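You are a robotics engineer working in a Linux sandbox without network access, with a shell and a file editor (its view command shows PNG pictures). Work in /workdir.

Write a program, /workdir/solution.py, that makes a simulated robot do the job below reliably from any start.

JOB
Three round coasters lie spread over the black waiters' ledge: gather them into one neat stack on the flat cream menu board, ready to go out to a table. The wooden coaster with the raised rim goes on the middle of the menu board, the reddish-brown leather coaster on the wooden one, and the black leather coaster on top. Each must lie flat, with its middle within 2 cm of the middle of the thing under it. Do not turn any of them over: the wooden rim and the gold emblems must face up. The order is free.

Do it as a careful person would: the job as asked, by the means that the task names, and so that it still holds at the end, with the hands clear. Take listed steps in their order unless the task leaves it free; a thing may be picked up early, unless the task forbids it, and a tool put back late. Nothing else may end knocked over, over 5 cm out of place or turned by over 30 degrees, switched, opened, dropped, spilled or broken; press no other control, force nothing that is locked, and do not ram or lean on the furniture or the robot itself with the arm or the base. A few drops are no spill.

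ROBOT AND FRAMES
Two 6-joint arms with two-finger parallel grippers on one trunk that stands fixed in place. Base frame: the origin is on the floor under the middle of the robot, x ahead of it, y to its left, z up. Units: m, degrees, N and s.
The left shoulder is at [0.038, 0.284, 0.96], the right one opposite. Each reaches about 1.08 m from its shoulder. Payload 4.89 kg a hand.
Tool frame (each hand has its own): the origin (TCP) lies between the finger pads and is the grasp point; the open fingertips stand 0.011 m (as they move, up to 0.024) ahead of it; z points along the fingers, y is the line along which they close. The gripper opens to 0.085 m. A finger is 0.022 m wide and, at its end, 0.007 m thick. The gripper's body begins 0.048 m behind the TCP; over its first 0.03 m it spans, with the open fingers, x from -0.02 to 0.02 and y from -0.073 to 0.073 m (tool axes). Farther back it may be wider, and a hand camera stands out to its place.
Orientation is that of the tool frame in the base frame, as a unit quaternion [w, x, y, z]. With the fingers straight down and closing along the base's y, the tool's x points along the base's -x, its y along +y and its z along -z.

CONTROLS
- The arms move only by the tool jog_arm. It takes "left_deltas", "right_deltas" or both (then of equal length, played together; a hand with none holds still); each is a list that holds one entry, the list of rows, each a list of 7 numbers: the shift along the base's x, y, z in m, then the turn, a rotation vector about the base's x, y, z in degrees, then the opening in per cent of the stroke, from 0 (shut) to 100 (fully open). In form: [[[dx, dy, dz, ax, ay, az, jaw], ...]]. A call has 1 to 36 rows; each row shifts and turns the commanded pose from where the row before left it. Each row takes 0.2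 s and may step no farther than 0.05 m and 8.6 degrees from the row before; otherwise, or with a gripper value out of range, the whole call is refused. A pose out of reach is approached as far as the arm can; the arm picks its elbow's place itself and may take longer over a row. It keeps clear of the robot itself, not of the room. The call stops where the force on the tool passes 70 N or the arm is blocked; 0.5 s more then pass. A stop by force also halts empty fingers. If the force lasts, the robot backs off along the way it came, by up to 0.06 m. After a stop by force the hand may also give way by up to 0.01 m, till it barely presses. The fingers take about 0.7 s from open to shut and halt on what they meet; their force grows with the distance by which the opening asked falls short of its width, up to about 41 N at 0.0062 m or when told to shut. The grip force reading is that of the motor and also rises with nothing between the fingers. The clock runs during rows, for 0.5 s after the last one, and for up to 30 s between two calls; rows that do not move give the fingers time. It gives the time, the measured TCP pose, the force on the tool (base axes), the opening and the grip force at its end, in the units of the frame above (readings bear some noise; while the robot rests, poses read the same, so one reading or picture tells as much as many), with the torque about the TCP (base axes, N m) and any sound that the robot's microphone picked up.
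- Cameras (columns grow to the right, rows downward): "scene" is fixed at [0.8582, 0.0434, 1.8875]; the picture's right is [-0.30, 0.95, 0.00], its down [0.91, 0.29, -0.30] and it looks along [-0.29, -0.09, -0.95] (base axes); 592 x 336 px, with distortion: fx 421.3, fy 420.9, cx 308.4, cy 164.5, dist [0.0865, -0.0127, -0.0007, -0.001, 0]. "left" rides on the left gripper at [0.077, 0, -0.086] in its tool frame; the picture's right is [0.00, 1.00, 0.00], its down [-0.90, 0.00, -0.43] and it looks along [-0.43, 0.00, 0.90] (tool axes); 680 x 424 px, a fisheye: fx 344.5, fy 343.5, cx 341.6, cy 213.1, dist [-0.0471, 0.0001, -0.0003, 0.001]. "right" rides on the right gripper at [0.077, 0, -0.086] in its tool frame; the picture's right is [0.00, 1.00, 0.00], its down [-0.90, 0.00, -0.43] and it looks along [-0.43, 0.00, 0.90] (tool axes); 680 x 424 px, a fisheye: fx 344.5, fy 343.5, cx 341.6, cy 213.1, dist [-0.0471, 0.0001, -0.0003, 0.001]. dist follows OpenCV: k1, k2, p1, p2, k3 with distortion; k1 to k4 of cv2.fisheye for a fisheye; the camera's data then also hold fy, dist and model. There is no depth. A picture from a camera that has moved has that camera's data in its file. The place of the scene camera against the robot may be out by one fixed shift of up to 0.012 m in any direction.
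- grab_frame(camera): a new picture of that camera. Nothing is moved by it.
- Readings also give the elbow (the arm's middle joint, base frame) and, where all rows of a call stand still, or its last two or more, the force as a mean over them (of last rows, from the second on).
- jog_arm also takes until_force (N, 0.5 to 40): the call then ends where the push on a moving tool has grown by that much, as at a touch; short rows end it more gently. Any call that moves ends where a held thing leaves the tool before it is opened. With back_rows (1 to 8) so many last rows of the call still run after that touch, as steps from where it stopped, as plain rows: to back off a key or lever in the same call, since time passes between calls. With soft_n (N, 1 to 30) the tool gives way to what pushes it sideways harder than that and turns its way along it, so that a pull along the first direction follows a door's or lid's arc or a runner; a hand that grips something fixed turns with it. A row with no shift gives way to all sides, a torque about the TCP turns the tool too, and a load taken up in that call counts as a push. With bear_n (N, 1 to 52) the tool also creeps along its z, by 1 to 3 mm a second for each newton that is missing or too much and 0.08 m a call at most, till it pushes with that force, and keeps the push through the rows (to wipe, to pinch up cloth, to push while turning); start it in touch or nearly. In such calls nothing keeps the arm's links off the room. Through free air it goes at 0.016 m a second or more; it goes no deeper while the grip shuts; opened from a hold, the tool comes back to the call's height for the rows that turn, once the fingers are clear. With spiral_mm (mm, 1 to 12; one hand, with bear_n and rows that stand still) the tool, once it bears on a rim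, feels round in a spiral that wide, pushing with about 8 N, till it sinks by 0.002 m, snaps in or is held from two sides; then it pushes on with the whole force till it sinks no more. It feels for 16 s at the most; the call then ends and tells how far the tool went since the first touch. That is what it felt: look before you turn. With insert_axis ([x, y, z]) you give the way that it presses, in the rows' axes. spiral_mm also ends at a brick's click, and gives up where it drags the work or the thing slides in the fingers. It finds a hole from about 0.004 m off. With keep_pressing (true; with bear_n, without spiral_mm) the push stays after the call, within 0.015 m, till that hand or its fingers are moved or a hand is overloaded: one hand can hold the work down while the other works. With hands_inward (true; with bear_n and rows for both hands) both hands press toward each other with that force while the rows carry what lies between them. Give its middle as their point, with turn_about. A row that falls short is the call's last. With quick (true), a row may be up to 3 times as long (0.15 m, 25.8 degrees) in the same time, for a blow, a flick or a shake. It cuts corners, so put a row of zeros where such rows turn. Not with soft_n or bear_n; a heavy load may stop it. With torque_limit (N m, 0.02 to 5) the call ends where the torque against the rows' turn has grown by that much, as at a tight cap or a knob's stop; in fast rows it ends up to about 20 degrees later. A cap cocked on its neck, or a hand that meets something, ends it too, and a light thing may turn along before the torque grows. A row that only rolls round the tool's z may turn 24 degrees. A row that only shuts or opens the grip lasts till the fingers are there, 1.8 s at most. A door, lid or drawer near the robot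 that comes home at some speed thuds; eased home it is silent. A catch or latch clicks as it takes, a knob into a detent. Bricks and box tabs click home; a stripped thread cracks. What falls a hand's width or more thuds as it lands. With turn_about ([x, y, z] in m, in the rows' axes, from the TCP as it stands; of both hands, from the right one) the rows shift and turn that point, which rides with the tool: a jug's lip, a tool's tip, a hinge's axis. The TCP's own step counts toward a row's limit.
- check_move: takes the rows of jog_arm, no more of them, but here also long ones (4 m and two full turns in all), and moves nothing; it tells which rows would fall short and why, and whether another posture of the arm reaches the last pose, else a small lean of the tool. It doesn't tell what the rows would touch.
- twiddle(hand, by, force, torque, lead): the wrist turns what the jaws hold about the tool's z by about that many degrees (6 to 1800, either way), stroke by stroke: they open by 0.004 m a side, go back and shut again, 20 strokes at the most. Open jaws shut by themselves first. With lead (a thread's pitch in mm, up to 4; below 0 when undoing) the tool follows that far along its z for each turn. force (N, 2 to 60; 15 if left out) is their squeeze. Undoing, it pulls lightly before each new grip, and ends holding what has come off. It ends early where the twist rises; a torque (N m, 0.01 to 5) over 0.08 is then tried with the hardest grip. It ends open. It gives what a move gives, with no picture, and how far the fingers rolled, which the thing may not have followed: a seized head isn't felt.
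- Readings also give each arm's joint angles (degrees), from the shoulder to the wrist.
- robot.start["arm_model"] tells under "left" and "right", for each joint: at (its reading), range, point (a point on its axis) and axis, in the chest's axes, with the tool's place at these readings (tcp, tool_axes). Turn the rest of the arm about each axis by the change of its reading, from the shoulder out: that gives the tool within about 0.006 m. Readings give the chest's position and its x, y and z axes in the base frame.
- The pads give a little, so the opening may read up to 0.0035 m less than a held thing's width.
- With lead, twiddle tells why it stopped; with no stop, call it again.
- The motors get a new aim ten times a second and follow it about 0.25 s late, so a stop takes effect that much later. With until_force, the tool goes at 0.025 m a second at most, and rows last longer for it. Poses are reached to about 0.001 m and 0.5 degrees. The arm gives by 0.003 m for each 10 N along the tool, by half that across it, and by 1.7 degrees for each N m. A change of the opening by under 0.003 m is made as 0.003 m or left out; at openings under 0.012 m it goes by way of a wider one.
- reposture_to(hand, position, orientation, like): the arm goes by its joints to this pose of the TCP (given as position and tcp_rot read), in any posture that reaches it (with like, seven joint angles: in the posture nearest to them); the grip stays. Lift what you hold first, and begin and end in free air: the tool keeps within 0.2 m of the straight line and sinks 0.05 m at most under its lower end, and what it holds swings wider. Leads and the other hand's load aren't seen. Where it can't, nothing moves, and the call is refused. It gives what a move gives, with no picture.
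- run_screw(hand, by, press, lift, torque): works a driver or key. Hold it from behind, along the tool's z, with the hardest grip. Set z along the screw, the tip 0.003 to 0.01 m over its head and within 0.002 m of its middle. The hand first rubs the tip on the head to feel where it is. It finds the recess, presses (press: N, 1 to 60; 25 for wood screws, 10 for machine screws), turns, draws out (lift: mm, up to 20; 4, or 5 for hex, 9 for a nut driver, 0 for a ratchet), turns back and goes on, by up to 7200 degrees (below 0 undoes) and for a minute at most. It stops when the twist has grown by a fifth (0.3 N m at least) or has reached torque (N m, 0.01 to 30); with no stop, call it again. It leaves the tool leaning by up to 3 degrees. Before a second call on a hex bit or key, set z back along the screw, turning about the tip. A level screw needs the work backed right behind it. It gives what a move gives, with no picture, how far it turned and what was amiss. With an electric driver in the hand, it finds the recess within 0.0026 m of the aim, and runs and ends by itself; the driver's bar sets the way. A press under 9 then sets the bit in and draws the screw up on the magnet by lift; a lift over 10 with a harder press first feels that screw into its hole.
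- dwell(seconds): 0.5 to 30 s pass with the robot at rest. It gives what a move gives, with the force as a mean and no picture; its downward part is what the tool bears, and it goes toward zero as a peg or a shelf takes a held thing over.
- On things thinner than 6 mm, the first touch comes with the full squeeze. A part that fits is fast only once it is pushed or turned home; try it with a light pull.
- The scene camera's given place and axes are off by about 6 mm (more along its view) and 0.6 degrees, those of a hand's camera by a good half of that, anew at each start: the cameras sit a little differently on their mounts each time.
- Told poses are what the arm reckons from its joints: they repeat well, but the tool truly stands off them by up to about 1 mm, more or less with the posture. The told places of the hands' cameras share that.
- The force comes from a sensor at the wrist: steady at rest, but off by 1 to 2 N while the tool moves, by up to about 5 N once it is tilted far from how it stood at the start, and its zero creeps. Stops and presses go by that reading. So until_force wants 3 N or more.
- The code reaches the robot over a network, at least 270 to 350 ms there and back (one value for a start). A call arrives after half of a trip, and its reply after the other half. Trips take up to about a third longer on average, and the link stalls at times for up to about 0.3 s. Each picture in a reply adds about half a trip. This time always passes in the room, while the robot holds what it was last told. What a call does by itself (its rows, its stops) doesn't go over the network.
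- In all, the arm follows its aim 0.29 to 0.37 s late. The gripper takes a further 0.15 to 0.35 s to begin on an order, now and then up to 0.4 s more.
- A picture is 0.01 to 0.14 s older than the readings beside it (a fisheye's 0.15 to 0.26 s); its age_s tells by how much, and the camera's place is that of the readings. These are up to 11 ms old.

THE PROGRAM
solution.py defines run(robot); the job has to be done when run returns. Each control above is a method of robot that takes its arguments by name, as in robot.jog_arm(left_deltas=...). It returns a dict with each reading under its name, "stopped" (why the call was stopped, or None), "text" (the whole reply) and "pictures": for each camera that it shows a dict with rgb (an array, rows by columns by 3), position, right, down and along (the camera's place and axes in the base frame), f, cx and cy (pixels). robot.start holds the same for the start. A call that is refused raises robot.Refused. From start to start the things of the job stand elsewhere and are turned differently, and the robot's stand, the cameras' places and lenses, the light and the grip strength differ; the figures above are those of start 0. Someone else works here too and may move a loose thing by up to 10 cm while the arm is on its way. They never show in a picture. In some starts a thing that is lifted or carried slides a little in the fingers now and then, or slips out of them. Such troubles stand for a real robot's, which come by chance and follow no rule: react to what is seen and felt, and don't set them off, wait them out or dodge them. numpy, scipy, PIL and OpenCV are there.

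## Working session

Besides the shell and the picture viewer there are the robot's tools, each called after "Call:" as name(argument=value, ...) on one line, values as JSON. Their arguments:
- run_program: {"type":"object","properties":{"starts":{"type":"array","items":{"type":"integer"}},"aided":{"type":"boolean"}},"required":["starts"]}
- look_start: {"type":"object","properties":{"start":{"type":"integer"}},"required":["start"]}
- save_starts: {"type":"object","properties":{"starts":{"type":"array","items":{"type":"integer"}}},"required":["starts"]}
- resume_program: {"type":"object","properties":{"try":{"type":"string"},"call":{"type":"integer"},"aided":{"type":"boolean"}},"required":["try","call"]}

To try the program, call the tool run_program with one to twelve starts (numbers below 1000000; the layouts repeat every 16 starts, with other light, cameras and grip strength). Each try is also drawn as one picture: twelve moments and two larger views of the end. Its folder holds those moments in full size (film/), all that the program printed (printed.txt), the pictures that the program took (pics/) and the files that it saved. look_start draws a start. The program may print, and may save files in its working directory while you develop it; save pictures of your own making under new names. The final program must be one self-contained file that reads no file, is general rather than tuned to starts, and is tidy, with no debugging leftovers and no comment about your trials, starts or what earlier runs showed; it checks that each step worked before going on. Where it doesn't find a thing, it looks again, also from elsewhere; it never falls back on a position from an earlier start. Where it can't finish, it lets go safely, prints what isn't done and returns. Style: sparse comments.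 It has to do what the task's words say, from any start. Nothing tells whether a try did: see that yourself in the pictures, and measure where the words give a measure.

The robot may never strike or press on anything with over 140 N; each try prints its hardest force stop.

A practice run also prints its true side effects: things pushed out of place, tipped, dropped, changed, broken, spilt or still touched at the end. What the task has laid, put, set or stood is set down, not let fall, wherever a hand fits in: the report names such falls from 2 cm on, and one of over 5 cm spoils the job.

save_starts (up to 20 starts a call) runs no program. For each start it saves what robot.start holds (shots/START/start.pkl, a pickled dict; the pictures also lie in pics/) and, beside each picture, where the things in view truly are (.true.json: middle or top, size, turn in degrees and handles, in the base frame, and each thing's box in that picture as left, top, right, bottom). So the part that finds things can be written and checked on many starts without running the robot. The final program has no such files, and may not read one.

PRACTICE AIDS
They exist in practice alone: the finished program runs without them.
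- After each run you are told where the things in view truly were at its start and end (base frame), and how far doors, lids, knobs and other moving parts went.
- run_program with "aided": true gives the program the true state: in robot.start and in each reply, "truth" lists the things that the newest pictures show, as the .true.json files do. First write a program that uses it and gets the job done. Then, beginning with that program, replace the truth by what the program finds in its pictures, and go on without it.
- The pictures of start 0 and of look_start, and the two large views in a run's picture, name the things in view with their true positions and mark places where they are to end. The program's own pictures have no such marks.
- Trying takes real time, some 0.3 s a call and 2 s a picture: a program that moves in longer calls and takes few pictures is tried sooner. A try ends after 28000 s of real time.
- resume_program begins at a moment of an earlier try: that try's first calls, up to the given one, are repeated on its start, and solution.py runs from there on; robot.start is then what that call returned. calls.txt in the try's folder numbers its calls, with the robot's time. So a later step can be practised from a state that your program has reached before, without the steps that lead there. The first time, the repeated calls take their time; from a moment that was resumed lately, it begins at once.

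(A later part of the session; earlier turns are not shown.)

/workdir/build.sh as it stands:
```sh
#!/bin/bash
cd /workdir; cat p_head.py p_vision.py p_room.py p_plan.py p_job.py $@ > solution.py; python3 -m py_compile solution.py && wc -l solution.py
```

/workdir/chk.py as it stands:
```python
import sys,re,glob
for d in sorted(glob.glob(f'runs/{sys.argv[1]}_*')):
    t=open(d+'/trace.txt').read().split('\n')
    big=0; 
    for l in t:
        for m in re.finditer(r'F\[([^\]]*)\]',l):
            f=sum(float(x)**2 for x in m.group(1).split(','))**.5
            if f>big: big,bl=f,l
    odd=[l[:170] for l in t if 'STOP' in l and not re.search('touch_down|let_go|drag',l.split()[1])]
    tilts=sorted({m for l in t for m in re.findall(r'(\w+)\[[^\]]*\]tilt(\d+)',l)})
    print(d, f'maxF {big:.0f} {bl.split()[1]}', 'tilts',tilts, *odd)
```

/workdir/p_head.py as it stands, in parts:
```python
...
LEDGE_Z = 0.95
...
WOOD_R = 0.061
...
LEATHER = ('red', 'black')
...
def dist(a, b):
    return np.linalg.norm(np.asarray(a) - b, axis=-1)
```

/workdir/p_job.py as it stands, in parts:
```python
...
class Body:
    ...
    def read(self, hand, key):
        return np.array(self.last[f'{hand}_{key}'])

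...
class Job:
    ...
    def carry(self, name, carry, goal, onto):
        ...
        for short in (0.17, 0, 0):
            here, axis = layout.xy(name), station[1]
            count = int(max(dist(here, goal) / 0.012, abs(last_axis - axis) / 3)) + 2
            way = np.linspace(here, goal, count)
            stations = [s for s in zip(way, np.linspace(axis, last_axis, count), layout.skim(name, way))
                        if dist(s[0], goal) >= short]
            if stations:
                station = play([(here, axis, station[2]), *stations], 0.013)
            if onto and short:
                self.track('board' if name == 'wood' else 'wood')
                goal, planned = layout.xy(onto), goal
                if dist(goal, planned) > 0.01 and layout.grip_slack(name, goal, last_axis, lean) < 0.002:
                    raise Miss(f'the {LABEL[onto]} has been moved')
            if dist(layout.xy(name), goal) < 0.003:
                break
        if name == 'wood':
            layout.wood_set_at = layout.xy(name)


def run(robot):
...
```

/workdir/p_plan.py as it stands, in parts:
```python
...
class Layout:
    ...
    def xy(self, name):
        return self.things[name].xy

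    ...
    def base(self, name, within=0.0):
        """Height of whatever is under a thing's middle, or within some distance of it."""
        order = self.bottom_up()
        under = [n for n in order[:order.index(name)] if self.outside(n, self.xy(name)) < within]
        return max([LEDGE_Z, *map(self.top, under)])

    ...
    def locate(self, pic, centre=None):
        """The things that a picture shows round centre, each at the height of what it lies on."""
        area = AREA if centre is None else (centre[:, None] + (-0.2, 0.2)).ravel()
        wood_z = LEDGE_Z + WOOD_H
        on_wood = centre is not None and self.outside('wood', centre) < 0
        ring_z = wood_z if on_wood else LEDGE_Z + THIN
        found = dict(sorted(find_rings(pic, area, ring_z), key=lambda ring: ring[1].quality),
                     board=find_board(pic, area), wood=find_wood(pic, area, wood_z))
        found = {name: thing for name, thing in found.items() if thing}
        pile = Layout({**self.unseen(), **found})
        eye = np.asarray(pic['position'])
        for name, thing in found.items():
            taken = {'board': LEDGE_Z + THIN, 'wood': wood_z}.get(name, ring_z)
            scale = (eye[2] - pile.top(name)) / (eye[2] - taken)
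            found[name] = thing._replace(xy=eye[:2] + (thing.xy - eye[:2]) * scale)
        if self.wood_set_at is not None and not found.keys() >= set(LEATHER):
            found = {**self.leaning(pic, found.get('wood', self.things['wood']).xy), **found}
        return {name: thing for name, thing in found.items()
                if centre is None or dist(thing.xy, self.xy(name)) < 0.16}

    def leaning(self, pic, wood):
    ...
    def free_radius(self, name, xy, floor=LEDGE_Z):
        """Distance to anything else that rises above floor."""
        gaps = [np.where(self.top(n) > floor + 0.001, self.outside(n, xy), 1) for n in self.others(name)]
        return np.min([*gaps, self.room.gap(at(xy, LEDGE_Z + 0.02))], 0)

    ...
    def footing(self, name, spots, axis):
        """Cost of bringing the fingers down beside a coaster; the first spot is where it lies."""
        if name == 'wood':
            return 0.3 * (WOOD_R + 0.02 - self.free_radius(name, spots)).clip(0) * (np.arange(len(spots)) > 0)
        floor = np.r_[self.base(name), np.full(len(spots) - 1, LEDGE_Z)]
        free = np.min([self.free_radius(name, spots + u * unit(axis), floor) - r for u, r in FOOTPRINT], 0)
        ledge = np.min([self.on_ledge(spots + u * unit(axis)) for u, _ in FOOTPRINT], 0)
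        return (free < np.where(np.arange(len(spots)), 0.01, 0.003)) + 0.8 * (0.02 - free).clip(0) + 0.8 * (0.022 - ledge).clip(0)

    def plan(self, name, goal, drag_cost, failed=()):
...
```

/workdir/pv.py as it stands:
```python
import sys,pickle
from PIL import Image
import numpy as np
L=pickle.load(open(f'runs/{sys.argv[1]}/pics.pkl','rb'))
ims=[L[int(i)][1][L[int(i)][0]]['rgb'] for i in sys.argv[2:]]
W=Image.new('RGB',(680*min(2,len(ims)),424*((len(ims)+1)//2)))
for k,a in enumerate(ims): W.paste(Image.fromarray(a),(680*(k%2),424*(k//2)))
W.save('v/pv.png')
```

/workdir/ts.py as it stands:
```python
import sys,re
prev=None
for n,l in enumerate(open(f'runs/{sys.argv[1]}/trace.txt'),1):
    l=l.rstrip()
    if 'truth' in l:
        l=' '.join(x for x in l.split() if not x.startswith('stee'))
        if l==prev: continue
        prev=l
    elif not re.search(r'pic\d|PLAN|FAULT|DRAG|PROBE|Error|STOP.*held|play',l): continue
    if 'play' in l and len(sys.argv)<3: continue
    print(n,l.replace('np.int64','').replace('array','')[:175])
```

```bash
cd /workdir && python3 ts.py 024_start82 p | sed -n '22,52p'; n=$(grep -n "PLAN red" runs/024_start82/trace.txt | head -2 | tail -1 | cut -d: -f1); sed -n "$((n+7)),$((n+22))p" runs/024_start82/trace.txt | cut -c1-175; echo; sed -n 132,146p runs/024_start81/trace.txt | cut -c1-175; echo; grep -B8 -A3 "STOP stopped in row 4 (right" runs/023_start76/trace.txt | cut -c1-200 | head -14
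```

```text
69    PLAN red at [0.7351,0.1093] Drag(name='red', spot=([0.596, 0.068]), hand='right', heading=20)
70    DRAG Drag(name='red', spot=([0.596, 0.068]), hand='right', heading=20)
74    pic14 right red[0.736,0.112]q1.00
86 truth wood[0.666,-0.089,0.962] menu[0.67,-0.086,0.952] coas[0.597,0.065,0.952] coas[0.467,0.073,0.952]
87    pic15 left black[0.464,0.074]q1.00 red[0.595,0.066]q1.00 wood[0.665,-0.092]q0.43
88    PLAN red at [0.5947,0.066] Carry(lean=1, first_axis=(-130), last_axis=(-130))
92    pic16 left red[0.596,0.067]q1.00
94    pic17 right black[0.464,0.076]q0.96 red[0.595,0.068]q1.00 wood[0.663,-0.087]q0.71
105 198 play:1023 l [0.6412,0.1208,0.9863] F[4.5,5.1,-0.6] Tz0.03 o0.0177 g0.2 | r [0.571,0.0395,0.9826] F[-4.3,-5.4,-0.4] Tz-0.05 o0.0453 g0.6
106 199 play:1023 l [0.6412,0.1208,0.9864] F[4.5,4.9,-0.6] Tz0.03 o0.0177 g0.1 | r [0.5709,0.0395,0.9827] F[-4.2,-5.5,-0.5] Tz-0.04 o0.0453 g0.9
107 truth wood[0.666,-0.089,0.962] menu[0.67,-0.086,0.952] coas[0.605,0.077,0.963] coas[0.467,0.073,0.952]
108    pic18 scene red[0.59,0.087]q0.78 board[0.661,-0.08]q0.77 wood[0.654,-0.08]q0.80
109 205 play:1023 l [0.6831,-0.0613,1.0034] F[2.8,5.3,-0.4] Tz0.04 o0.0177 g0.1 | r [0.6146,-0.1445,0.9997] F[-3.4,-4.8,0.] Tz-0.15 o0.0459 g0.5
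116 truth wood[0.666,-0.089,0.962] menu[0.67,-0.086,0.952] coas[0.648,-0.106,0.973] coas[0.467,0.073,0.952]
117    pic19 left red[0.645,-0.104]q1.00 board[0.667,-0.085]q0.67 wood[0.663,-0.088]q0.75
119    pic20 scene red[0.639,-0.099]q0.83 board[0.661,-0.08]q0.75 wood[0.653,-0.083]q0.60
122    pic21 left red[0.645,-0.104]q1.00 board[0.668,-0.085]q0.72 wood[0.663,-0.088]q0.77
123    PLAN red at [0.6496,-0.1013] Carry(lean=1, first_axis=(-90), last_axis=(-90))
127    pic22 left black[0.465,0.077]q0.65 red[0.646,-0.103]q1.00 board[0.669,-0.085]q0.64 wood[0.662,-0.089]q0.46
129    pic23 right red[0.645,-0.105]q1.00 board[0.668,-0.086]q0.54 wood[0.662,-0.088]q0.61
138 254 play:1023 l [0.6511,-0.0318,1.004] F[0.1,6.5,-0.6] Tz-0.02 o0.0177 g0.2 | r [0.6511,-0.1386,1.0017] F[-0.6,-7.,-0.7] Tz0.06 o0.0443 g1.2
139 truth wood[0.666,-0.089,0.962] menu[0.67,-0.086,0.952] coas[0.651,-0.088,0.981]tilt1 coas[0.467,0.073,0.952]
140    pic24 scene board[0.662,-0.08]q0.63 wood[0.665,-0.083]q0.57
141 257 play:1023 l [0.667,-0.031,1.0048] F[-1.,0.3,0.] Tz0.00 o0.0177 g0.2 | r [0.6668,-0.1338,1.0018] F[-0.4,-0.4,-0.2] Tz-0.01 o0.044 g0.0
148 truth wood[0.666,-0.088,0.962] menu[0.67,-0.086,0.952] coas[0.651,-0.087,0.973] coas[0.467,0.073,0.952]
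149    pic25 left red[0.648,-0.086]q1.00 board[0.667,-0.085]q0.67 wood[0.663,-0.088]q0.93
151    pic26 scene red[0.642,-0.081]q0.91 board[0.661,-0.08]q0.77 wood[0.654,-0.081]q0.76
154    pic27 left red[0.648,-0.086]q1.00 board[0.668,-0.086]q0.67 wood[0.663,-0.088]q0.93
155    PLAN red at [0.6525,-0.0833] Carry(lean=1, first_axis=(-60), last_axis=(-60))
159    pic28 left red[0.649,-0.086]q1.00 wood[0.664,-0.088]q0.75
161    pic29 right red[0.649,-0.088]q1.00 wood[0.663,-0.09]q0.59
177 clamp:976 l [0.6479,0.1278,1.0296] F[-0.3,-0.7,0.3] Tz0.00 o0.0177 g0.1 | r [0.5531,0.0169,1.0273] F[0.1,-0.7,0.2] Tz0.00 o0.045 g0.1
179 clamp:977 l [0.6483,0.1304,1.0044] F[-0.7,-0.5,0.] Tz0.00 o0.0177 g0.0 | r [0.5551,0.0182,1.0017] F[-0.1,-0.4,0.6] Tz0.01 o0.045 g0.1
182 clamp:978 l [0.6481,0.1295,0.9809] F[0.2,0.2,0.4] Tz-0.01 o0.0177 g0.0 | r [0.5544,0.0186,0.979] F[0.1,0.,0.3] Tz0.00 o0.045 g0.1
184 touch_down:1003 l [0.6481,0.1295,0.9743] F[-0.7,-0.2,1.1] Tz0.01 o0.0177 g0.1 STOP stopped in row 6 (left hand): the force on the tool changed 
185 touch_down:1007 l [0.6481,0.1295,0.9743] F[-0.7,-0.3,0.8] Tz0.02 o0.0177 g0.1
187 touch_down:1003 r [0.5544,0.0186,0.9718] F[-0.2,-0.4,0.8] Tz0.01 o0.045 g0.0 STOP stopped in row 6 (right hand): the force on the tool changed
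188 touch_down:1007 r [0.5544,0.0186,0.9718] F[-0.2,-0.7,0.2] Tz0.00 o0.045 g0.0
192 clamp:985 r [0.5711,0.04,0.9718] F[-0.6,-0.4,0.1] Tz-0.01 o0.045 g0.1
194 clamp:989 l [0.6408,0.1207,0.9742] F[2.6,2.7,-0.5] Tz0.03 o0.0177 g0.0
196 clamp:994 l [0.6411,0.1207,0.9743] F[4.2,4.1,-0.2] Tz0.03 o0.0177 g0.4 | r [0.5711,0.0391,0.9715] F[-5.1,-5.2,0.9] Tz0.03 o0.0453 g0.6
198 play:1023 l [0.6412,0.1208,0.9863] F[4.5,5.1,-0.6] Tz0.03 o0.0177 g0.2 | r [0.571,0.0395,0.9826] F[-4.3,-5.4,-0.4] Tz-0.05 o0.0453 g0.6
199 play:1023 l [0.6412,0.1208,0.9864] F[4.5,4.9,-0.6] Tz0.03 o0.0177 g0.1 | r [0.5709,0.0395,0.9827] F[-4.2,-5.5,-0.5] Tz-0.04 o0.0453 g0.9
   truth wood[0.666,-0.089,0.962] menu[0.67,-0.086,0.952] coas[0.605,0.077,0.963] coas[0.467,0.073,0.952]
   pic18 scene red[0.59,0.087]q0.78 board[0.661,-0.08]q0.77 wood[0.654,-0.08]q0.80
205 play:1023 l [0.6831,-0.0613,1.0034] F[2.8,5.3,-0.4] Tz0.04 o0.0177 g0.1 | r [0.6146,-0.1445,0.9997] F[-3.4,-4.8,0.] Tz-0.15 o0.0459 g0.5
207 let_go:918 l [0.6835,-0.0611,0.9951] F[1.8,3.1,0.5] Tz0.05 o0.0177 g0.0 | r [0.6147,-0.1441,0.9913] F[-2.5,-3.1,0.1] Tz-0.03 o0.044 g2.2 STOP stopped in row 7 (left hand):

244 clamp:976 l [0.7789,0.1183,1.0514] F[0.7,-0.4,0.] Tz-0.01 o0.0177 g0.0 | r [0.8039,-0.0243,1.0478] F[0.1,0.,0.4] Tz0.01 o0.0444 g0.1
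246 clamp:977 l [0.7789,0.1186,1.0255] F[0.,-0.1,0.6] Tz0.02 o0.0177 g0.0 | r [0.804,-0.0244,1.0237] F[0.1,-0.3,0.1] Tz0.02 o0.0444 g0.1
248 clamp:978 l [0.778,0.1187,1.0012] F[0.7,-0.2,-0.1] Tz0.03 o0.0177 g0.1 | r [0.8042,-0.0251,0.9986] F[-0.1,-0.1,0.6] Tz0.02 o0.0444 g0.0
250 touch_down:1001 l [0.7781,0.1187,0.9965] F[0.,-0.4,0.3] Tz0.01 o0.0177 g0.1
252 touch_down:1001 r [0.8041,-0.0253,0.9947] F[0.2,-0.2,0.] Tz0.02 o0.0444 g0.0
255 clamp:985 r [0.7986,0.0023,0.9949] F[0.,-0.3,0.1] Tz0.00 o0.0444 g0.1
258 clamp:989 l [0.7803,0.1071,0.9966] F[-0.8,4.,0.4] Tz-0.02 o0.0177 g0.3
259 clamp:994 l [0.7802,0.1064,0.9967] F[-0.6,5.,0.7] Tz-0.01 o0.0177 g0.7 | r [0.7994,0.,0.995] F[1.,-5.8,0.3] Tz0.05 o0.0449 g0.1
261 play:1023 l [0.7803,0.1065,1.0043] F[-1.4,4.8,-1.] Tz-0.02 o0.0177 g0.0 | r [0.8,0.0006,1.0023] F[1.9,-4.6,-0.6] Tz-0.12 o0.0444 g0.6
263 play:1023 l [0.7802,0.1064,1.0042] F[-1.3,4.7,-0.8] Tz-0.02 o0.0177 g0.1 | r [0.8001,0.0006,1.0024] F[2.,-4.5,-0.1] Tz-0.12 o0.0444 g0.2
267 play:1023 l [0.7599,-0.0773,0.9835] F[-0.3,-0.1,0.7] Tz0.02 o0.0177 g0.1 | r [0.8129,-0.1665,0.9819] F[0.1,0.1,0.3] Tz0.02 o0.0444 g0.2
270 let_go:918 l [0.7602,-0.0772,0.9746] F[0.7,-0.1,1.9] Tz0.00 o0.0177 g0.0 | r [0.8125,-0.1663,0.9725] F[-0.2,0.,1.] Tz0.04 o0.0444 g0.0 STOP stopped in row 8 (left hand): t
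272 let_go:922 l [0.7557,-0.0686,0.9764] F[0.2,0.1,-0.5] Tz-0.01 o0.0177 g0.0 | r [0.8178,-0.1748,0.9742] F[-0.1,0.,0.] Tz0.01 o0.0444 g0.1
274 let_go:923 l [0.7558,-0.0688,1.0296] F[-0.3,-0.5,-0.5] Tz-0.01 o0.0177 g0.0 | r [0.8179,-0.1754,1.0301] F[-0.1,0.3,-0.6] Tz0.00 o0.0444 g0.0
276 let_go:924 l [0.7557,-0.0688,1.0296] F[-0.3,-0.4,-0.2] Tz-0.02 o0.0849 g0.0 | r [0.8179,-0.1754,1.03] F[-0.2,0.1,-0.7] Tz0.00 o0.0851 g0.1

   pic9 right wood[0.764,-0.231]q0.68
76 clamp:972 l [0.7459,-0.1342,1.0358] F[-1.1,-0.3,0.7] Tz0.09 o0.024 g0.1 | r [0.7771,-0.309,1.0305] F[0.,-0.3,-0.5] Tz-0.01 o0.0664 g0.1
78 clamp:973 l [0.7468,-0.1377,1.0128] F[-0.4,-0.5,1.] Tz0.09 o0.024 g0.2 | r [0.777,-0.3126,1.0067] F[0.5,0.,-0.5] Tz0.04 o0.0664 g0.1
81 clamp:974 l [0.7469,-0.1364,0.9824] F[-1.4,-0.5,0.4] Tz0.11 o0.024 g0.1 | r [0.7779,-0.3122,0.9753] F[-0.4,-0.3,-0.2] Tz0.00 o0.0664 g0.0
84 clamp:981 r [0.7733,-0.2859,0.9758] F[-0.1,-0.9,-0.9] Tz0.01 o0.0664 g0.5
87 clamp:985 l [0.7493,-0.1511,0.9818] F[-1.8,5.3,1.1] Tz-0.02 o0.024 g0.0
88 clamp:990 l [0.7499,-0.1512,0.9819] F[-3.9,9.6,0.7] Tz-0.07 o0.0244 g1.1 | r [0.7738,-0.2875,0.9762] F[3.9,-9.2,-1.2] Tz-0.08 o0.0671 g1.7
91 play:1019 l [0.7494,-0.152,0.9896] F[-5.6,9.9,-0.9] Tz0.00 o0.024 g0.0 | r [0.7746,-0.2865,0.9841] F[5.4,-8.6,-0.8] Tz-0.37 o0.0719 g3.7
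93 play:1019 l [0.7439,-0.129,0.989] F[-1.5,1.6,-0.6] Tz0.05 o0.024 g0.1 | r [0.7691,-0.2652,0.9846] F[1.2,-1.7,-0.5] Tz-0.05 o0.0664 g0.5 STOP stopped in row 4 (right hand): the held thing left the t
96 let_go:914 l [0.7437,-0.129,0.9756] F[-1.,0.9,0.8] Tz0.07 o0.024 g0.3 | r [0.7691,-0.2653,0.9694] F[0.2,-0.1,-0.5] Tz0.01 o0.0664 g0.2 STOP stopped in row 10 (left hand): the force on the tool chan
98 let_go:918 l [0.7424,-0.1194,0.9775] F[-0.9,0.4,0.7] Tz0.07 o0.024 g0.0 | r [0.7704,-0.2746,0.972] F[0.4,0.3,-0.7] Tz0.01 o0.0664 g0.0
99 let_go:919 l [0.7423,-0.1192,1.0302] F[-0.9,0.1,0.3] Tz0.07 o0.024 g0.0 | r [0.7704,-0.2746,1.0304] F[-0.2,-0.3,-0.9] Tz-0.02 o0.0664 g0.0
```

```bash
cd /workdir && python3 - <<'EOF'
s=open('p_plan.py').read()
s=s.replace("""                if centre is None or dist(thing.xy, self.xy(name)) < 0.16}
""","""                if centre is None or name in LEATHER or dist(thing.xy, self.xy(name)) < 0.16}
""")
s=s.replace("""        return (free < np.where(np.arange(len(spots)), 0.01, 0.003)) + 0.8 * (0.02 - free).clip(0) + 0.8 * (0.022 - ledge).clip(0)
""","""        crowded = free < np.where(elsewhere, 0.01, 0.003)
        return crowded + 0.8 * (0.02 - free).clip(0) + 0.8 * (0.022 - ledge).clip(0)
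""")
s=s.replace("""        if name == 'wood':
            return 0.3 * (WOOD_R + 0.02 - self.free_radius(name, spots)).clip(0) * (np.arange(len(spots)) > 0)
        floor = np.r_[self.base(name), np.full(len(spots) - 1, LEDGE_Z)]
""","""        elsewhere = np.arange(len(spots)) > 0
        if name == 'wood':
            return 0.3 * (WOOD_R + 0.02 - self.free_radius(name, spots)).clip(0) * elsewhere
        floor = np.where(elsewhere, LEDGE_Z, self.base(name))
""")
open('p_plan.py','w').write(s)
s=open('p_job.py').read()
s=s.replace("            if onto and short:\n","            if onto and dist(layout.xy(name), goal) > 0.11:\n")
open('p_job.py','w').write(s)
EOF
./build.sh p_debug.py
```

```text
1114 solution.py
```

Call:
run_program(starts=[83,84,85,86,87,88,89,90,91,92,93,94], aided=true)

```text
start 83: the program ran to its end; ended at 437 s after 181 calls; force stops 0; side effects: none; picture: runs/025_start83/film.png
truly, at the start (base frame, m): wooden coaster middle [0.846, -0.158, 0.958], turned -36.0 degrees; menu board middle [0.665, -0.004, 0.952], turned -128.0 degrees; coaster middle [0.472, 0.132, 0.952], turned 73.0 degrees; coaster middle [0.686, 0.239, 0.952], turned 34.0 degrees; sake bottle middle [0.955, 0.53, 1.062], turned -45.0 degrees
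truly, at the end (base frame, m): wooden coaster middle [0.729, 0.017, 0.962], turned -46.0 degrees; menu board middle [0.727, 0.015, 0.952], turned -127.0 degrees; coaster middle [0.729, 0.017, 0.973], turned 71.0 degrees; coaster middle [0.73, 0.016, 0.977], turned 33.0 degrees
wooden coaster: it slipped from between the hands; looking again
Done: the wooden coaster on the menu board.
Done: the reddish-brown coaster on the wooden coaster.
Done: the black coaster on the reddish-brown coaster.

start 84: the program ran to its end; ended at 420 s after 181 calls; force stops 0; side effects: none; picture: runs/025_start84/film.png
truly, at the start (base frame, m): wooden coaster middle [0.913, -0.22, 0.958], turned -19.0 degrees; menu board middle [0.83, 0.025, 0.952], turned -51.0 degrees; coaster middle [0.547, 0.093, 0.952], turned -143.0 degrees; coaster middle [0.78, 0.18, 0.952], turned -65.0 degrees
truly, at the end (base frame, m): wooden coaster middle [0.831, 0.026, 0.962], turned -51.0 degrees; menu board middle [0.83, 0.025, 0.952], turned -51.0 degrees; coaster middle [0.831, 0.025, 0.973], turned -145.0 degrees; coaster middle [0.83, 0.026, 0.977], turned -54.0 degrees
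wooden coaster: it is no longer where it was; looking again
Done: the wooden coaster on the menu board.
Done: the reddish-brown coaster on the wooden coaster.
Done: the black coaster on the reddish-brown coaster.

start 85: the program ran to its end; ended at 248 s after 106 calls; force stops 0; side effects: none; picture: runs/025_start85/film.png
truly, at the start (base frame, m): wooden coaster middle [0.811, -0.121, 0.958], turned -106.0 degrees; menu board middle [0.668, 0.039, 0.952], turned 45.0 degrees; coaster middle [0.747, 0.177, 0.952], turned -26.0 degrees; coaster middle [0.78, 0.322, 0.952], turned -128.0 degrees
truly, at the end (base frame, m): wooden coaster middle [0.67, 0.036, 0.962], turned -102.0 degrees; menu board middle [0.668, 0.039, 0.952], turned 45.0 degrees; coaster middle [0.67, 0.037, 0.973], turned -26.0 degrees; coaster middle [0.671, 0.041, 0.977], turned -127.0 degrees
Done: the wooden coaster on the menu board.
Done: the reddish-brown coaster on the wooden coaster.
Done: the black coaster on the reddish-brown coaster.

start 86: the program ran to its end; ended at 247 s after 104 calls; force stops 0; side effects: none; picture: runs/025_start86/film.png
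truly, at the start (base frame, m): wooden coaster middle [0.848, -0.149, 0.958], turned -17.0 degrees; menu board middle [0.727, 0.034, 0.952], turned 75.0 degrees; coaster middle [0.558, 0.132, 0.952], turned -171.0 degrees; coaster middle [0.8, 0.194, 0.952], turned -44.0 degrees
truly, at the end (base frame, m): wooden coaster middle [0.729, 0.029, 0.962], turned -20.0 degrees; menu board middle [0.727, 0.034, 0.952], turned 75.0 degrees; coaster middle [0.728, 0.032, 0.973], turned -170.0 degrees; coaster middle [0.73, 0.035, 0.977], turned -41.0 degrees
Done: the wooden coaster on the menu board.
Done: the reddish-brown coaster on the wooden coaster.
Done: the black coaster on the reddish-brown coaster.

start 87: the program ran to its end; ended at 318 s after 134 calls; force stops 0; side effects: none; picture: runs/025_start87/film.png
truly, at the start (base frame, m): wooden coaster middle [0.801, -0.241, 0.958], turned 112.0 degrees; menu board middle [0.782, 0.071, 0.952], turned -161.0 degrees; coaster middle [0.494, 0.156, 0.952], turned -46.0 degrees; coaster middle [0.713, 0.305, 0.952], turned -41.0 degrees
truly, at the end (base frame, m): wooden coaster middle [0.787, 0.072, 0.962], turned 113.0 degrees; menu board middle [0.782, 0.071, 0.952], turned -161.0 degrees; coaster middle [0.787, 0.069, 0.973], turned -48.0 degrees; coaster middle [0.785, 0.068, 0.977], turned -43.0 degrees
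Done: the wooden coaster on the menu board.
Done: the reddish-brown coaster on the wooden coaster.
Done: the black coaster on the reddish-brown coaster.

start 88: the program ran to its end; ended at 309 s after 133 calls; force stops 0; side effects: none; picture: runs/025_start88/film.png
truly, at the start (base frame, m): wooden coaster middle [0.839, -0.245, 0.958], turned -40.0 degrees; menu board middle [0.692, 0.026, 0.952], turned -172.0 degrees; coaster middle [0.486, 0.159, 0.952], turned -90.0 degrees; coaster middle [0.675, 0.349, 0.952], turned -36.0 degrees; steel straw middle [0.891, -0.056, 1.047], turned -18.0 degrees; steel straw middle [0.903, -0.036, 1.035], turned -50.0 degrees
truly, at the end (base frame, m): wooden coaster middle [0.693, 0.024, 0.962], turned -60.0 degrees; menu board middle [0.692, 0.026, 0.952], turned -172.0 degrees; coaster middle [0.695, 0.025, 0.973], turned -91.0 degrees; coaster middle [0.697, 0.027, 0.977], turned -37.0 degrees
Done: the wooden coaster on the menu board.
Done: the reddish-brown coaster on the wooden coaster.
Done: the black coaster on the reddish-brown coaster.

start 89: the program ran to its end; ended at 453 s after 193 calls; force stops 0; side effects: none; picture: runs/025_start89/film.png
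truly, at the start (base frame, m): wooden coaster middle [0.846, -0.204, 0.958], turned -35.0 degrees; menu board middle [0.7, 0.081, 0.952], turned -31.0 degrees; coaster middle [0.482, 0.132, 0.952], turned 163.0 degrees; coaster middle [0.658, 0.348, 0.952], turned -47.0 degrees; steel straw middle [0.945, -0.04, 1.047], turned -18.0 degrees; steel straw middle [0.958, -0.019, 1.035], turned -50.0 degrees
truly, at the end (base frame, m): wooden coaster middle [0.606, 0.094, 0.962], turned -41.0 degrees; menu board middle [0.606, 0.095, 0.952], turned -32.0 degrees; coaster middle [0.61, 0.095, 0.973], turned 163.0 degrees; coaster middle [0.612, 0.095, 0.977], turned -44.0 degrees
black coaster: it is not between the hands; looking again
Done: the wooden coaster on the menu board.
Done: the reddish-brown coaster on the wooden coaster.
Done: the black coaster on the reddish-brown coaster.

start 90: the program ran to its end; ended at 306 s after 135 calls; force stops 0; side effects: none; picture: runs/025_start90/film.png
truly, at the start (base frame, m): wooden coaster middle [0.819, -0.139, 0.958], turned 73.0 degrees; menu board middle [0.644, 0.009, 0.952], turned 76.0 degrees; coaster middle [0.568, 0.248, 0.952], turned -121.0 degrees; coaster middle [0.715, 0.192, 0.952], turned -128.0 degrees; steel straw middle [0.89, 0.107, 1.051], turned -42.0 degrees; steel straw middle [0.902, 0.123, 1.059], turned -46.0 degrees
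truly, at the end (base frame, m): wooden coaster middle [0.643, 0.008, 0.962], turned 76.0 degrees; menu board middle [0.644, 0.009, 0.952], turned 76.0 degrees; coaster middle [0.641, 0.012, 0.973], turned -121.0 degrees; coaster middle [0.641, 0.015, 0.977], turned -127.0 degrees
Done: the wooden coaster on the menu board.
Done: the reddish-brown coaster on the wooden coaster.
Done: the black coaster on the reddish-brown coaster.

start 91: the program ran to its end; ended at 305 s after 131 calls; force stops 0; side effects: none; picture: runs/025_start91/film.png
truly, at the start (base frame, m): wooden coaster middle [0.822, -0.188, 0.958], turned -25.0 degrees; menu board middle [0.597, -0.031, 0.952], turned 45.0 degrees; coaster middle [0.479, 0.086, 0.952], turned 60.0 degrees; coaster middle [0.624, 0.13, 0.952], turned 131.0 degrees; steel straw middle [0.901, 0.053, 1.059], turned -46.0 degrees; steel straw middle [0.889, 0.037, 1.051], turned -42.0 degrees; sake bottle middle [0.919, 0.495, 1.062], turned -45.0 degrees
truly, at the end (base frame, m): wooden coaster middle [0.601, -0.033, 0.962], turned -21.0 degrees; menu board middle [0.597, -0.031, 0.952], turned 45.0 degrees; coaster middle [0.601, -0.031, 0.973], turned 59.0 degrees; coaster middle [0.599, -0.028, 0.977], turned 130.0 degrees
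wooden coaster: it is no longer where it was; looking again
Done: the wooden coaster on the menu board.
Done: the reddish-brown coaster on the wooden coaster.
Done: the black coaster on the reddish-brown coaster.

start 92: the program ran to its end; ended at 284 s after 119 calls; force stops 0; side effects: none; picture: runs/025_start92/film.png
truly, at the start (base frame, m): wooden coaster middle [0.827, -0.29, 0.958], turned -41.0 degrees; menu board middle [0.711, -0.023, 0.952], turned -74.0 degrees; coaster middle [0.628, 0.13, 0.952], turned 72.0 degrees; coaster middle [0.689, 0.344, 0.952], turned -50.0 degrees
truly, at the end (base frame, m): wooden coaster middle [0.71, -0.027, 0.962], turned -40.0 degrees; menu board middle [0.711, -0.023, 0.952], turned -74.0 degrees; coaster middle [0.71, -0.025, 0.973], turned 73.0 degrees; coaster middle [0.711, -0.023, 0.977], turned -49.0 degrees
Done: the wooden coaster on the menu board.
Done: the reddish-brown coaster on the wooden coaster.
Done: the black coaster on the reddish-brown coaster.

start 93: the program ran to its end; ended at 290 s after 121 calls; force stops 0; side effects: none; picture: runs/025_start93/film.png
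truly, at the start (base frame, m): wooden coaster middle [0.882, -0.227, 0.958], turned 100.0 degrees; menu board middle [0.655, 0.007, 0.952], turned -101.0 degrees; coaster middle [0.509, 0.127, 0.952], turned 118.0 degrees; coaster middle [0.745, 0.2, 0.952], turned -14.0 degrees
truly, at the end (base frame, m): wooden coaster middle [0.657, 0.004, 0.962], turned 107.0 degrees; menu board middle [0.655, 0.007, 0.952], turned -100.0 degrees; coaster middle [0.659, 0.006, 0.973], turned 116.0 degrees; coaster middle [0.658, 0.008, 0.977], turned -16.0 degrees
Done: the wooden coaster on the menu board.
Done: the reddish-brown coaster on the wooden coaster.
Done: the black coaster on the reddish-brown coaster.

start 94: the program ran to its end; ended at 285 s after 120 calls; force stops 0; side effects: none; picture: runs/025_start94/film.png
truly, at the start (base frame, m): wooden coaster middle [0.929, -0.216, 0.958], turned 52.0 degrees; menu board middle [0.702, -0.019, 0.952], turned 49.0 degrees; coaster middle [0.779, 0.131, 0.952], turned -16.0 degrees; coaster middle [0.759, 0.325, 0.952], turned -99.0 degrees
truly, at the end (base frame, m): wooden coaster middle [0.702, -0.023, 0.962], turned 23.0 degrees; menu board middle [0.702, -0.019, 0.952], turned 49.0 degrees; coaster middle [0.702, -0.023, 0.973], turned -16.0 degrees; coaster middle [0.702, -0.021, 0.977], turned -100.0 degrees
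Done: the wooden coaster on the menu board.
Done: the reddish-brown coaster on the wooden coaster.
Done: the black coaster on the reddish-brown coaster.
```

```bash
cd /workdir && python3 chk.py 025; for s in 83 84 89; do echo == $s; python3 ts.py 025_start$s | grep -v -E "pic[0-9]+ (left|right)|DRAG" | cut -c1-150; done
```

```text
runs/025_start83 maxF 10 clamp:996 tilts [('wood', '1')] 152 play:1025 l [0.6706,0.0759,0.9909] F[-0.3,1.3,-0.9] Tz-0.01 o0.0238 g0.1 | r [0.669,-0.0633,0.9844] F[-0.1,-1.2,-0.5] Tz0.01 o0.0659 g0.7 STOP stopped in row 2 (right
runs/025_start84 maxF 10 play:1025 tilts [('coas', '1'), ('wood', '1')]
runs/025_start85 maxF 10 play:1025 tilts [('coas', '1')]
runs/025_start86 maxF 11 play:1025 tilts []
runs/025_start87 maxF 11 play:1025 tilts [('coas', '1')]
runs/025_start88 maxF 10 play:1025 tilts [('wood', '1')]
runs/025_start89 maxF 10 play:1025 tilts [('coas', '1'), ('wood', '1'), ('wood', '2')]
runs/025_start90 maxF 11 clamp:996 tilts []
runs/025_start91 maxF 12 play:1025 tilts [('coas', '1'), ('wood', '1')]
runs/025_start92 maxF 11 play:1025 tilts [('wood', '1')]
runs/025_start93 maxF 10 play:1025 tilts [('coas', '1'), ('wood', '1')]
runs/025_start94 maxF 10 play:1025 tilts []
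== 83
6 truth wood[0.846,-0.158,0.958] menu[0.665,-0.004,0.952] coas[0.472,0.132,0.952] coas[0.686,0.239,0.952]
16    pic4 scene board[0.65,-0.012]q0.73 wood[0.833,-0.169]q0.88
21    PLAN wood at [0.8414,-0.1595] Drag(name='wood', spot=([ 0.824, -0.16 ]), hand='right', heading=20)
36 truth wood[0.828,-0.159,0.958] menu[0.665,-0.004,0.952] coas[0.472,0.132,0.952] coas[0.686,0.239,0.952]
38    PLAN wood at [0.8236,-0.1599] Carry(lean=15, first_axis=(-60), last_axis=(-60))
53 truth wood[0.791,-0.122,0.97]tilt1 menu[0.727,0.015,0.952] coas[0.472,0.132,0.952]
54    pic10 scene wood[0.778,-0.131]q0.59
62 truth wood[0.667,-0.006,0.962] menu[0.727,0.015,0.952] coas[0.472,0.132,0.952] coas[0.686,0.239,0.952]
68    pic13 scene board[0.713,0.008]q0.62 wood[0.651,-0.016]q0.43
72    PLAN wood at [0.6681,-0.0036] Carry(lean=15, first_axis=(-90), last_axis=(-90))
92 truth wood[0.668,0.001,0.962] menu[0.727,0.015,0.952] coas[0.472,0.132,0.952] coas[0.686,0.239,0.952]
95    pic18 scene wood[0.653,-0.011]q0.59
99    PLAN wood at [0.6681,-0.0036] Carry(lean=15, first_axis=(-120), last_axis=(-120))
120 truth wood[0.729,0.017,0.962] menu[0.727,0.015,0.952] coas[0.472,0.132,0.952] coas[0.686,0.239,0.952]
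123    pic23 scene wood[0.718,0.01]q0.61
127    PLAN red at [0.4755,0.1326] Drag(name='red', spot=([0.536, 0.104]), hand='right', heading=20)
144 truth wood[0.729,0.017,0.962] menu[0.727,0.015,0.952] coas[0.539,0.106,0.952] coas[0.686,0.239,0.952]
146    PLAN red at [0.5414,0.1072] Carry(lean=1, first_axis=(-90), last_axis=(-90))
164 truth wood[0.729,0.017,0.962] menu[0.727,0.015,0.952] coas[0.572,0.099,0.964] coas[0.686,0.239,0.952]
165    pic29 scene board[0.714,0.006]q0.76 wood[0.718,0.01]q0.82
173 truth wood[0.729,0.017,0.962] menu[0.727,0.015,0.952] coas[0.729,0.017,0.973] coas[0.686,0.239,0.952]
176    pic31 scene red[0.717,0.007]q0.81 wood[0.718,0.01]q0.51
180    PLAN black at [0.6878,0.2406] Drag(name='black', spot=([0.644, 0.188]), hand='right', heading=20)
197 truth wood[0.729,0.017,0.962] menu[0.727,0.015,0.952] coas[0.729,0.017,0.973] coas[0.647,0.19,0.952]
199    PLAN black at [0.649,0.1917] Carry(lean=1, first_axis=(-120), last_axis=(-120))
218 truth wood[0.729,0.017,0.962] menu[0.727,0.015,0.952] coas[0.729,0.017,0.973] coas[0.663,0.176,0.964]
219    pic37 scene red[0.717,0.008]q1.00 board[0.714,0.006]q0.74 wood[0.718,0.01]q0.75
227 truth wood[0.729,0.017,0.962] menu[0.727,0.015,0.952] coas[0.729,0.017,0.973] coas[0.73,0.016,0.977]
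230    pic39 scene black[0.718,0.007]q0.83 wood[0.718,0.009]q0.61
== 84
6 truth wood[0.913,-0.22,0.958] menu[0.83,0.025,0.952] coas[0.547,0.093,0.952] coas[0.78,0.18,0.952]
16    pic4 scene board[0.828,0.023]q1.00
21    PLAN wood at [0.9157,-0.217] Drag(name='wood', spot=([ 0.812, -0.16 ]), hand='right', heading=20)
36 truth wood[0.82,-0.166,0.958] menu[0.83,0.025,0.952] coas[0.547,0.093,0.952] coas[0.78,0.18,0.952]
38    PLAN wood at [0.8234,-0.1627] Carry(lean=15, first_axis=(-80), last_axis=(-100))
41 truth wood[0.883,-0.179,0.958] menu[0.83,0.025,0.952] coas[0.547,0.093,0.952] coas[0.78,0.18,0.952]
51    pic11 scene board[0.828,0.023]q1.00 wood[0.879,-0.18]q0.89
56    PLAN wood at [0.8865,-0.1755] Drag(name='wood', spot=([ 0.812, -0.16 ]), hand='right', heading=20)
71 truth wood[0.812,-0.164,0.958] menu[0.83,0.025,0.952] coas[0.547,0.093,0.952] coas[0.78,0.18,0.952]
73    PLAN wood at [0.8145,-0.1605] Carry(lean=15, first_axis=(-80), last_axis=(-100))
88 truth wood[0.808,-0.152,0.97]tilt1 menu[0.83,0.025,0.952] coas[0.547,0.093,0.952] coas[0.78,0.18,0.952]
89    pic17 scene board[0.827,0.024]q0.74 wood[0.804,-0.151]q0.65
97 truth wood[0.832,0.021,0.962] menu[0.83,0.025,0.952] coas[0.547,0.093,0.952] coas[0.78,0.18,0.952]
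100    pic19 scene board[0.828,0.023]q0.79 wood[0.83,0.02]q0.88
104    PLAN red at [0.5476,0.0896] Drag(name='red', spot=([0.62, 0.08]), hand='right', heading=20)
121 truth wood[0.832,0.021,0.962] menu[0.83,0.025,0.952] coas[0.617,0.076,0.952] coas[0.78,0.18,0.952]
123    PLAN red at [0.6184,0.0739] Carry(lean=1, first_axis=(-110), last_axis=(-110))
141 truth wood[0.832,0.021,0.962] menu[0.83,0.025,0.952] coas[0.665,0.076,0.964]tilt1 coas[0.78,0.18,0.952]
142    pic25 scene black[0.78,0.178]q0.88 board[0.828,0.023]q0.79 wood[0.83,0.02]q0.79
150 truth wood[0.832,0.021,0.962] menu[0.83,0.025,0.952] coas[0.832,0.021,0.973] coas[0.78,0.18,0.952]
153    pic27 scene red[0.831,0.019]q0.97 board[0.828,0.023]q0.79 wood[0.83,0.02]q0.74
157    PLAN black at [0.7818,0.1785] Drag(name='black', spot=([0.74 , 0.128]), hand='left', heading=-20)
172 truth wood[0.832,0.021,0.962] menu[0.83,0.025,0.952] coas[0.832,0.021,0.973] coas[0.737,0.13,0.952]
174    PLAN black at [0.7388,0.1279] Carry(lean=1, first_axis=(-120), last_axis=(-110))
191 truth wood[0.832,0.021,0.962] menu[0.83,0.025,0.952] coas[0.832,0.021,0.973] coas[0.741,0.144,0.981]tilt1
192    pic33 scene red[0.831,0.019]q0.97 board[0.829,0.023]q0.73 wood[0.83,0.019]q0.71
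200 truth wood[0.832,0.021,0.962] menu[0.83,0.025,0.952] coas[0.832,0.021,0.973] coas[0.831,0.022,0.977]
206    pic36 scene black[0.829,0.02]q0.95 board[0.828,0.023]q0.65 wood[0.83,0.019]q0.82
210    PLAN wood at [0.8325,0.022] Carry(lean=15, first_axis=(-100), last_axis=(-100))
231 truth wood[0.831,0.026,0.962] menu[0.83,0.025,0.952] coas[0.831,0.025,0.973] coas[0.83,0.026,0.977]
234    pic41 scene black[0.828,0.024]q0.97 board[0.828,0.023]q0.79 wood[0.829,0.024]q0.83
== 89
6 truth wood[0.846,-0.204,0.958] menu[0.7,0.081,0.952] coas[0.482,0.132,0.952] coas[0.658,0.348,0.952]
16    pic4 scene board[0.702,0.073]q0.94
21    PLAN wood at [0.8472,-0.2042] Drag(name='wood', spot=([ 0.8  , -0.184]), hand='right', heading=20)
36 truth wood[0.8,-0.186,0.958] menu[0.7,0.081,0.952] coas[0.482,0.132,0.952] coas[0.658,0.348,0.952]
38    PLAN wood at [0.8012,-0.1858] Carry(lean=15, first_axis=(-80), last_axis=(-80))
53 truth wood[0.767,-0.089,0.97]tilt1 menu[0.7,0.081,0.952] coas[0.482,0.132,0.952] coas[0.658,0.348,0.952]
54    pic10 scene board[0.703,0.072]q0.68 wood[0.767,-0.098]q0.59
62 truth wood[0.704,0.076,0.961]tilt2 menu[0.606,0.095,0.952] coas[0.482,0.132,0.952] coas[0.658,0.348,0.952]
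68    pic13 scene board[0.607,0.088]q0.85 wood[0.707,0.068]q0.81
72    PLAN wood at [0.7024,0.0779] Carry(lean=15, first_axis=(-90), last_axis=(-90))
93 truth wood[0.606,0.094,0.962] menu[0.606,0.095,0.952] coas[0.482,0.132,0.952] coas[0.658,0.348,0.952]
96    pic18 scene board[0.608,0.088]q0.74 wood[0.606,0.088]q0.52
100    PLAN red at [0.4848,0.1279] Drag(name='red', spot=([0.5  , 0.164]), hand='right', heading=20)
117 truth wood[0.606,0.094,0.962] menu[0.606,0.095,0.952] coas[0.499,0.163,0.952] coas[0.658,0.348,0.952]
119    PLAN red at [0.5015,0.1599] Carry(lean=1, first_axis=(-120), last_axis=(-120))
136 truth wood[0.606,0.094,0.962] menu[0.606,0.095,0.952] coas[0.504,0.172,0.98]tilt1 coas[0.658,0.348,0.952]
137    pic24 scene board[0.608,0.087]q0.73 wood[0.605,0.088]q0.54
145 truth wood[0.606,0.094,0.962] menu[0.606,0.095,0.952] coas[0.61,0.095,0.973] coas[0.658,0.348,0.952]
148    pic26 scene red[0.611,0.087]q1.00 board[0.608,0.087]q0.75 wood[0.606,0.087]q0.58
152    PLAN black at [0.6609,0.3464] Drag(name='black', spot=([0.608, 0.296]), hand='left', heading=-20)
167 truth wood[0.606,0.094,0.962] menu[0.606,0.095,0.952] coas[0.61,0.095,0.973] coas[0.604,0.3,0.952]
169    PLAN black at [0.607,0.2987] Carry(lean=1, first_axis=(-130), last_axis=(-130))
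190 truth wood[0.606,0.094,0.962] menu[0.606,0.095,0.952] coas[0.61,0.095,0.973] coas[0.611,0.31,0.952]
193    pic33 scene red[0.611,0.087]q1.00 black[0.613,0.303]q1.00 board[0.608,0.087]q0.74 wood[0.606,0.087]q0.55
197    PLAN black at [0.6141,0.3086] Drag(name='black', spot=([0.584, 0.272]), hand='right', heading=20)
214 truth wood[0.606,0.094,0.962] menu[0.606,0.095,0.952] coas[0.61,0.095,0.973] coas[0.583,0.27,0.952]
216    PLAN black at [0.5863,0.2678] Carry(lean=1, first_axis=(-120), last_axis=(-120))
234 truth wood[0.606,0.094,0.962] menu[0.606,0.095,0.952] coas[0.61,0.095,0.973] coas[0.589,0.268,0.963]tilt1
235    pic39 scene red[0.611,0.087]q1.00 wood[0.606,0.088]q0.58
243 truth wood[0.606,0.094,0.962] menu[0.606,0.095,0.952] coas[0.61,0.095,0.973] coas[0.612,0.095,0.977]
246    pic41 scene black[0.614,0.088]q1.00 board[0.608,0.088]q0.74 wood[0.606,0.087]q0.59
```

```bash
cd /workdir && sed -n 199,211p runs/025_start84/trace.txt | grep -v truth | cut -c1-170; grep -E "pic(18|26) " runs/025_start84/trace.txt; echo; sed -n 169,189p runs/025_start89/trace.txt | cut -c1-200; python3 pv.py 025_start84 34 35
```

```text
360 travel:835 l [0.7391,0.0736,1.1552] F[-0.8,1.,0.] Tz-0.01 o0.0851 g0.1
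   pic34 left black[0.833,0.018]q1.00 wood[0.836,0.016]q0.56
363 travel:835 l [0.7289,0.013,1.1561] F[-0.5,1.2,-0.1] Tz-0.02 o0.0851 g0.1
   pic35 left black[0.835,0.021]q0.99 board[0.835,0.025]q0.81
   pic36 scene black[0.829,0.02]q0.95 board[0.828,0.023]q0.65 wood[0.83,0.019]q0.82
367 travel:835 l [0.7424,0.0686,1.1562] F[-0.1,0.3,-0.5] Tz0.00 o0.0851 g0.0
   pic37 left black[0.833,0.019]q1.00 board[0.833,0.022]q0.64 wood[0.835,0.017]q0.62
   PLAN wood at [0.8325,0.022] Carry(lean=15, first_axis=np.int64(-100), last_axis=np.int64(-100))
372 travel:835 l [0.8501,0.1203,1.0413] F[-0.1,0.3,0.] Tz-0.01 o0.0851 g0.0
   pic18 left black[0.781,0.18]q1.00 board[0.833,0.022]q0.65 wood[0.836,0.017]q0.74
   pic26 left black[0.781,0.18]q1.00 red[0.834,0.017]q1.00 board[0.832,0.022]q0.64 wood[0.836,0.017]q0.76

   PLAN black at [0.607,0.2987] Carry(lean=1, first_axis=np.int64(-130), last_axis=np.int64(-130))
300 travel:835 l [0.6586,0.3614,1.028] F[-0.9,-0.8,0.1] Tz-0.02 o0.0848 g0.1
306 travel:835 r [0.565,0.2489,1.0269] F[-0.1,-0.3,0.1] Tz-0.01 o0.0851 g0.0
   truth wood[0.606,0.094,0.962] menu[0.606,0.095,0.952] coas[0.61,0.095,0.973] coas[0.604,0.3,0.952]
   pic30 left black[0.598,0.295]q1.00
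   truth wood[0.606,0.094,0.962] menu[0.606,0.095,0.952] coas[0.61,0.095,0.973] coas[0.604,0.3,0.952]
   pic31 right black[0.605,0.303]q1.00 wood[0.607,0.091]q0.36
310 clamp:978 l [0.6587,0.3614,1.0283] F[-0.8,-0.3,0.3] Tz-0.01 o0.0185 g0.0 | r [0.5648,0.2491,1.0274] F[0.,0.,0.4] Tz-0.01 o0.0445 g0.1
312 clamp:979 l [0.6541,0.3614,1.0046] F[-0.2,-0.5,0.3] Tz0.01 o0.0185 g0.0 | r [0.5611,0.2498,1.0024] F[0.3,-0.2,0.3] Tz0.00 o0.0445 g0.1
315 clamp:980 l [0.6531,0.3615,0.9808] F[-0.8,-0.5,0.7] Tz0.01 o0.0185 g0.0 | r [0.5597,0.2498,0.9785] F[0.6,-0.1,0.6] Tz0.02 o0.0445 g0.0
317 touch_down:1005 l [0.653,0.3614,0.9746] F[-0.8,-0.7,0.7] Tz0.00 o0.0185 g0.1 STOP stopped in row 6 (left hand): the force on the tool changed 
318 touch_down:1009 l [0.653,0.3614,0.9746] F[-0.5,-0.6,0.3] Tz0.00 o0.0185 g0.0
320 touch_down:1005 r [0.5597,0.2498,0.9722] F[0.6,0.5,0.8] Tz0.03 o0.0445 g0.0 STOP stopped in row 7 (right hand): the force on the tool changed
322 touch_down:1009 r [0.5597,0.2497,0.9722] F[0.2,0.2,0.4] Tz0.01 o0.0445 g0.1
325 clamp:987 r [0.5765,0.271,0.9724] F[0.2,-0.3,0.5] Tz0.01 o0.0445 g0.0
327 clamp:991 l [0.6488,0.3554,0.9745] F[-0.9,-0.7,0.5] Tz-0.01 o0.0185 g0.0
329 let_go:924 l [0.6548,0.3627,0.9768] F[-0.9,-1.,0.9] Tz-0.01 o0.0185 g0.2 | r [0.5703,0.263,0.9739] F[0.7,-0.3,0.6] Tz-0.02 o0.0445 g0.1
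331 let_go:925 l [0.6549,0.3629,1.0297] F[-0.7,-0.6,0.8] Tz-0.01 o0.0185 g0.0 | r [0.5705,0.263,1.0299] F[0.3,-0.1,0.7] Tz0.00 o0.0445 g0.0
333 let_go:926 l [0.6549,0.3629,1.0296] F[-0.8,-0.4,0.7] Tz-0.01 o0.0851 g0.1 | r [0.5705,0.263,1.0301] F[0.8,-0.1,0.6] Tz0.00 o0.0851 g0.1
340 travel:835 r [0.4505,-0.4496,1.2209] F[0.8,0.2,0.6] Tz0.02 o0.0851 g0.1
344 travel:835 l [0.5627,0.1231,1.1337] F[-0.1,-0.5,1.] Tz-0.02 o0.0851 g0.1
```

View /workdir/v/pv.png

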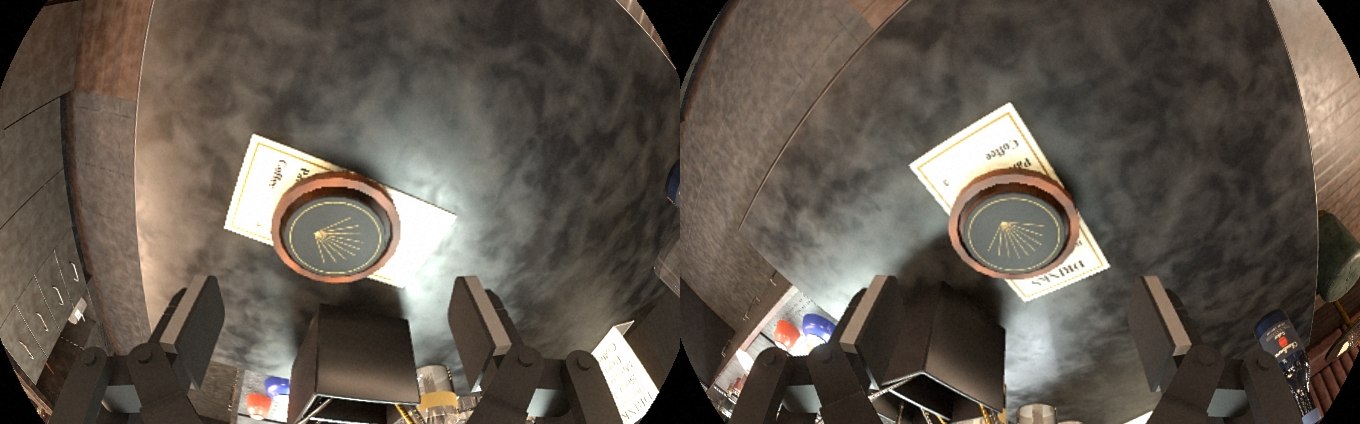

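```bash
cd /workdir && ls runs/025_start89; grep -n -E " 32[5-9]\." runs/025_start89/calls.txt | cut -c1-600; head -c 600 runs/025_start89/calls.txt
```

```text
calls.txt
film
film.png
pics
pics.pkl
printed.txt
solution.py
trace.txt
142:142 327.3 s jog_arm
143:143 329.3 s jog_arm
1 3.8 s jog_arm
2 6.8 s jog_arm
3 7.1 s grab_frame
4 9.2 s jog_arm
5 9.6 s grab_frame
6 11.7 s jog_arm
7 12.1 s grab_frame
8 17.6 s jog_arm
9 21.6 s jog_arm
10 21.9 s grab_frame
11 22.6 s grab_frame
12 27.0 s jog_arm
13 31.1 s jog_arm
14 31.4 s grab_frame
15 34.1 s jog_arm
16 34.5 s grab_frame
17 37.3 s jog_arm
18 40.8 s jog_arm
19 43.1 s jog_arm
20 44.4 s jog_arm
21 47.6 s jog_arm
22 49.6 s jog_arm
23 51.6 s jog_arm
24 53.1 s jog_arm
25 55.5 s jog_arm
26 57.4 s jog_arm
27 57.8 s grab_frame
28 62.6 s jog_arm
29 68.1 s jog_arm
30 68.4 s grab_frame
31 69.1 s grab_frame
32 71.9 s jog_arm
33 74.0 
```

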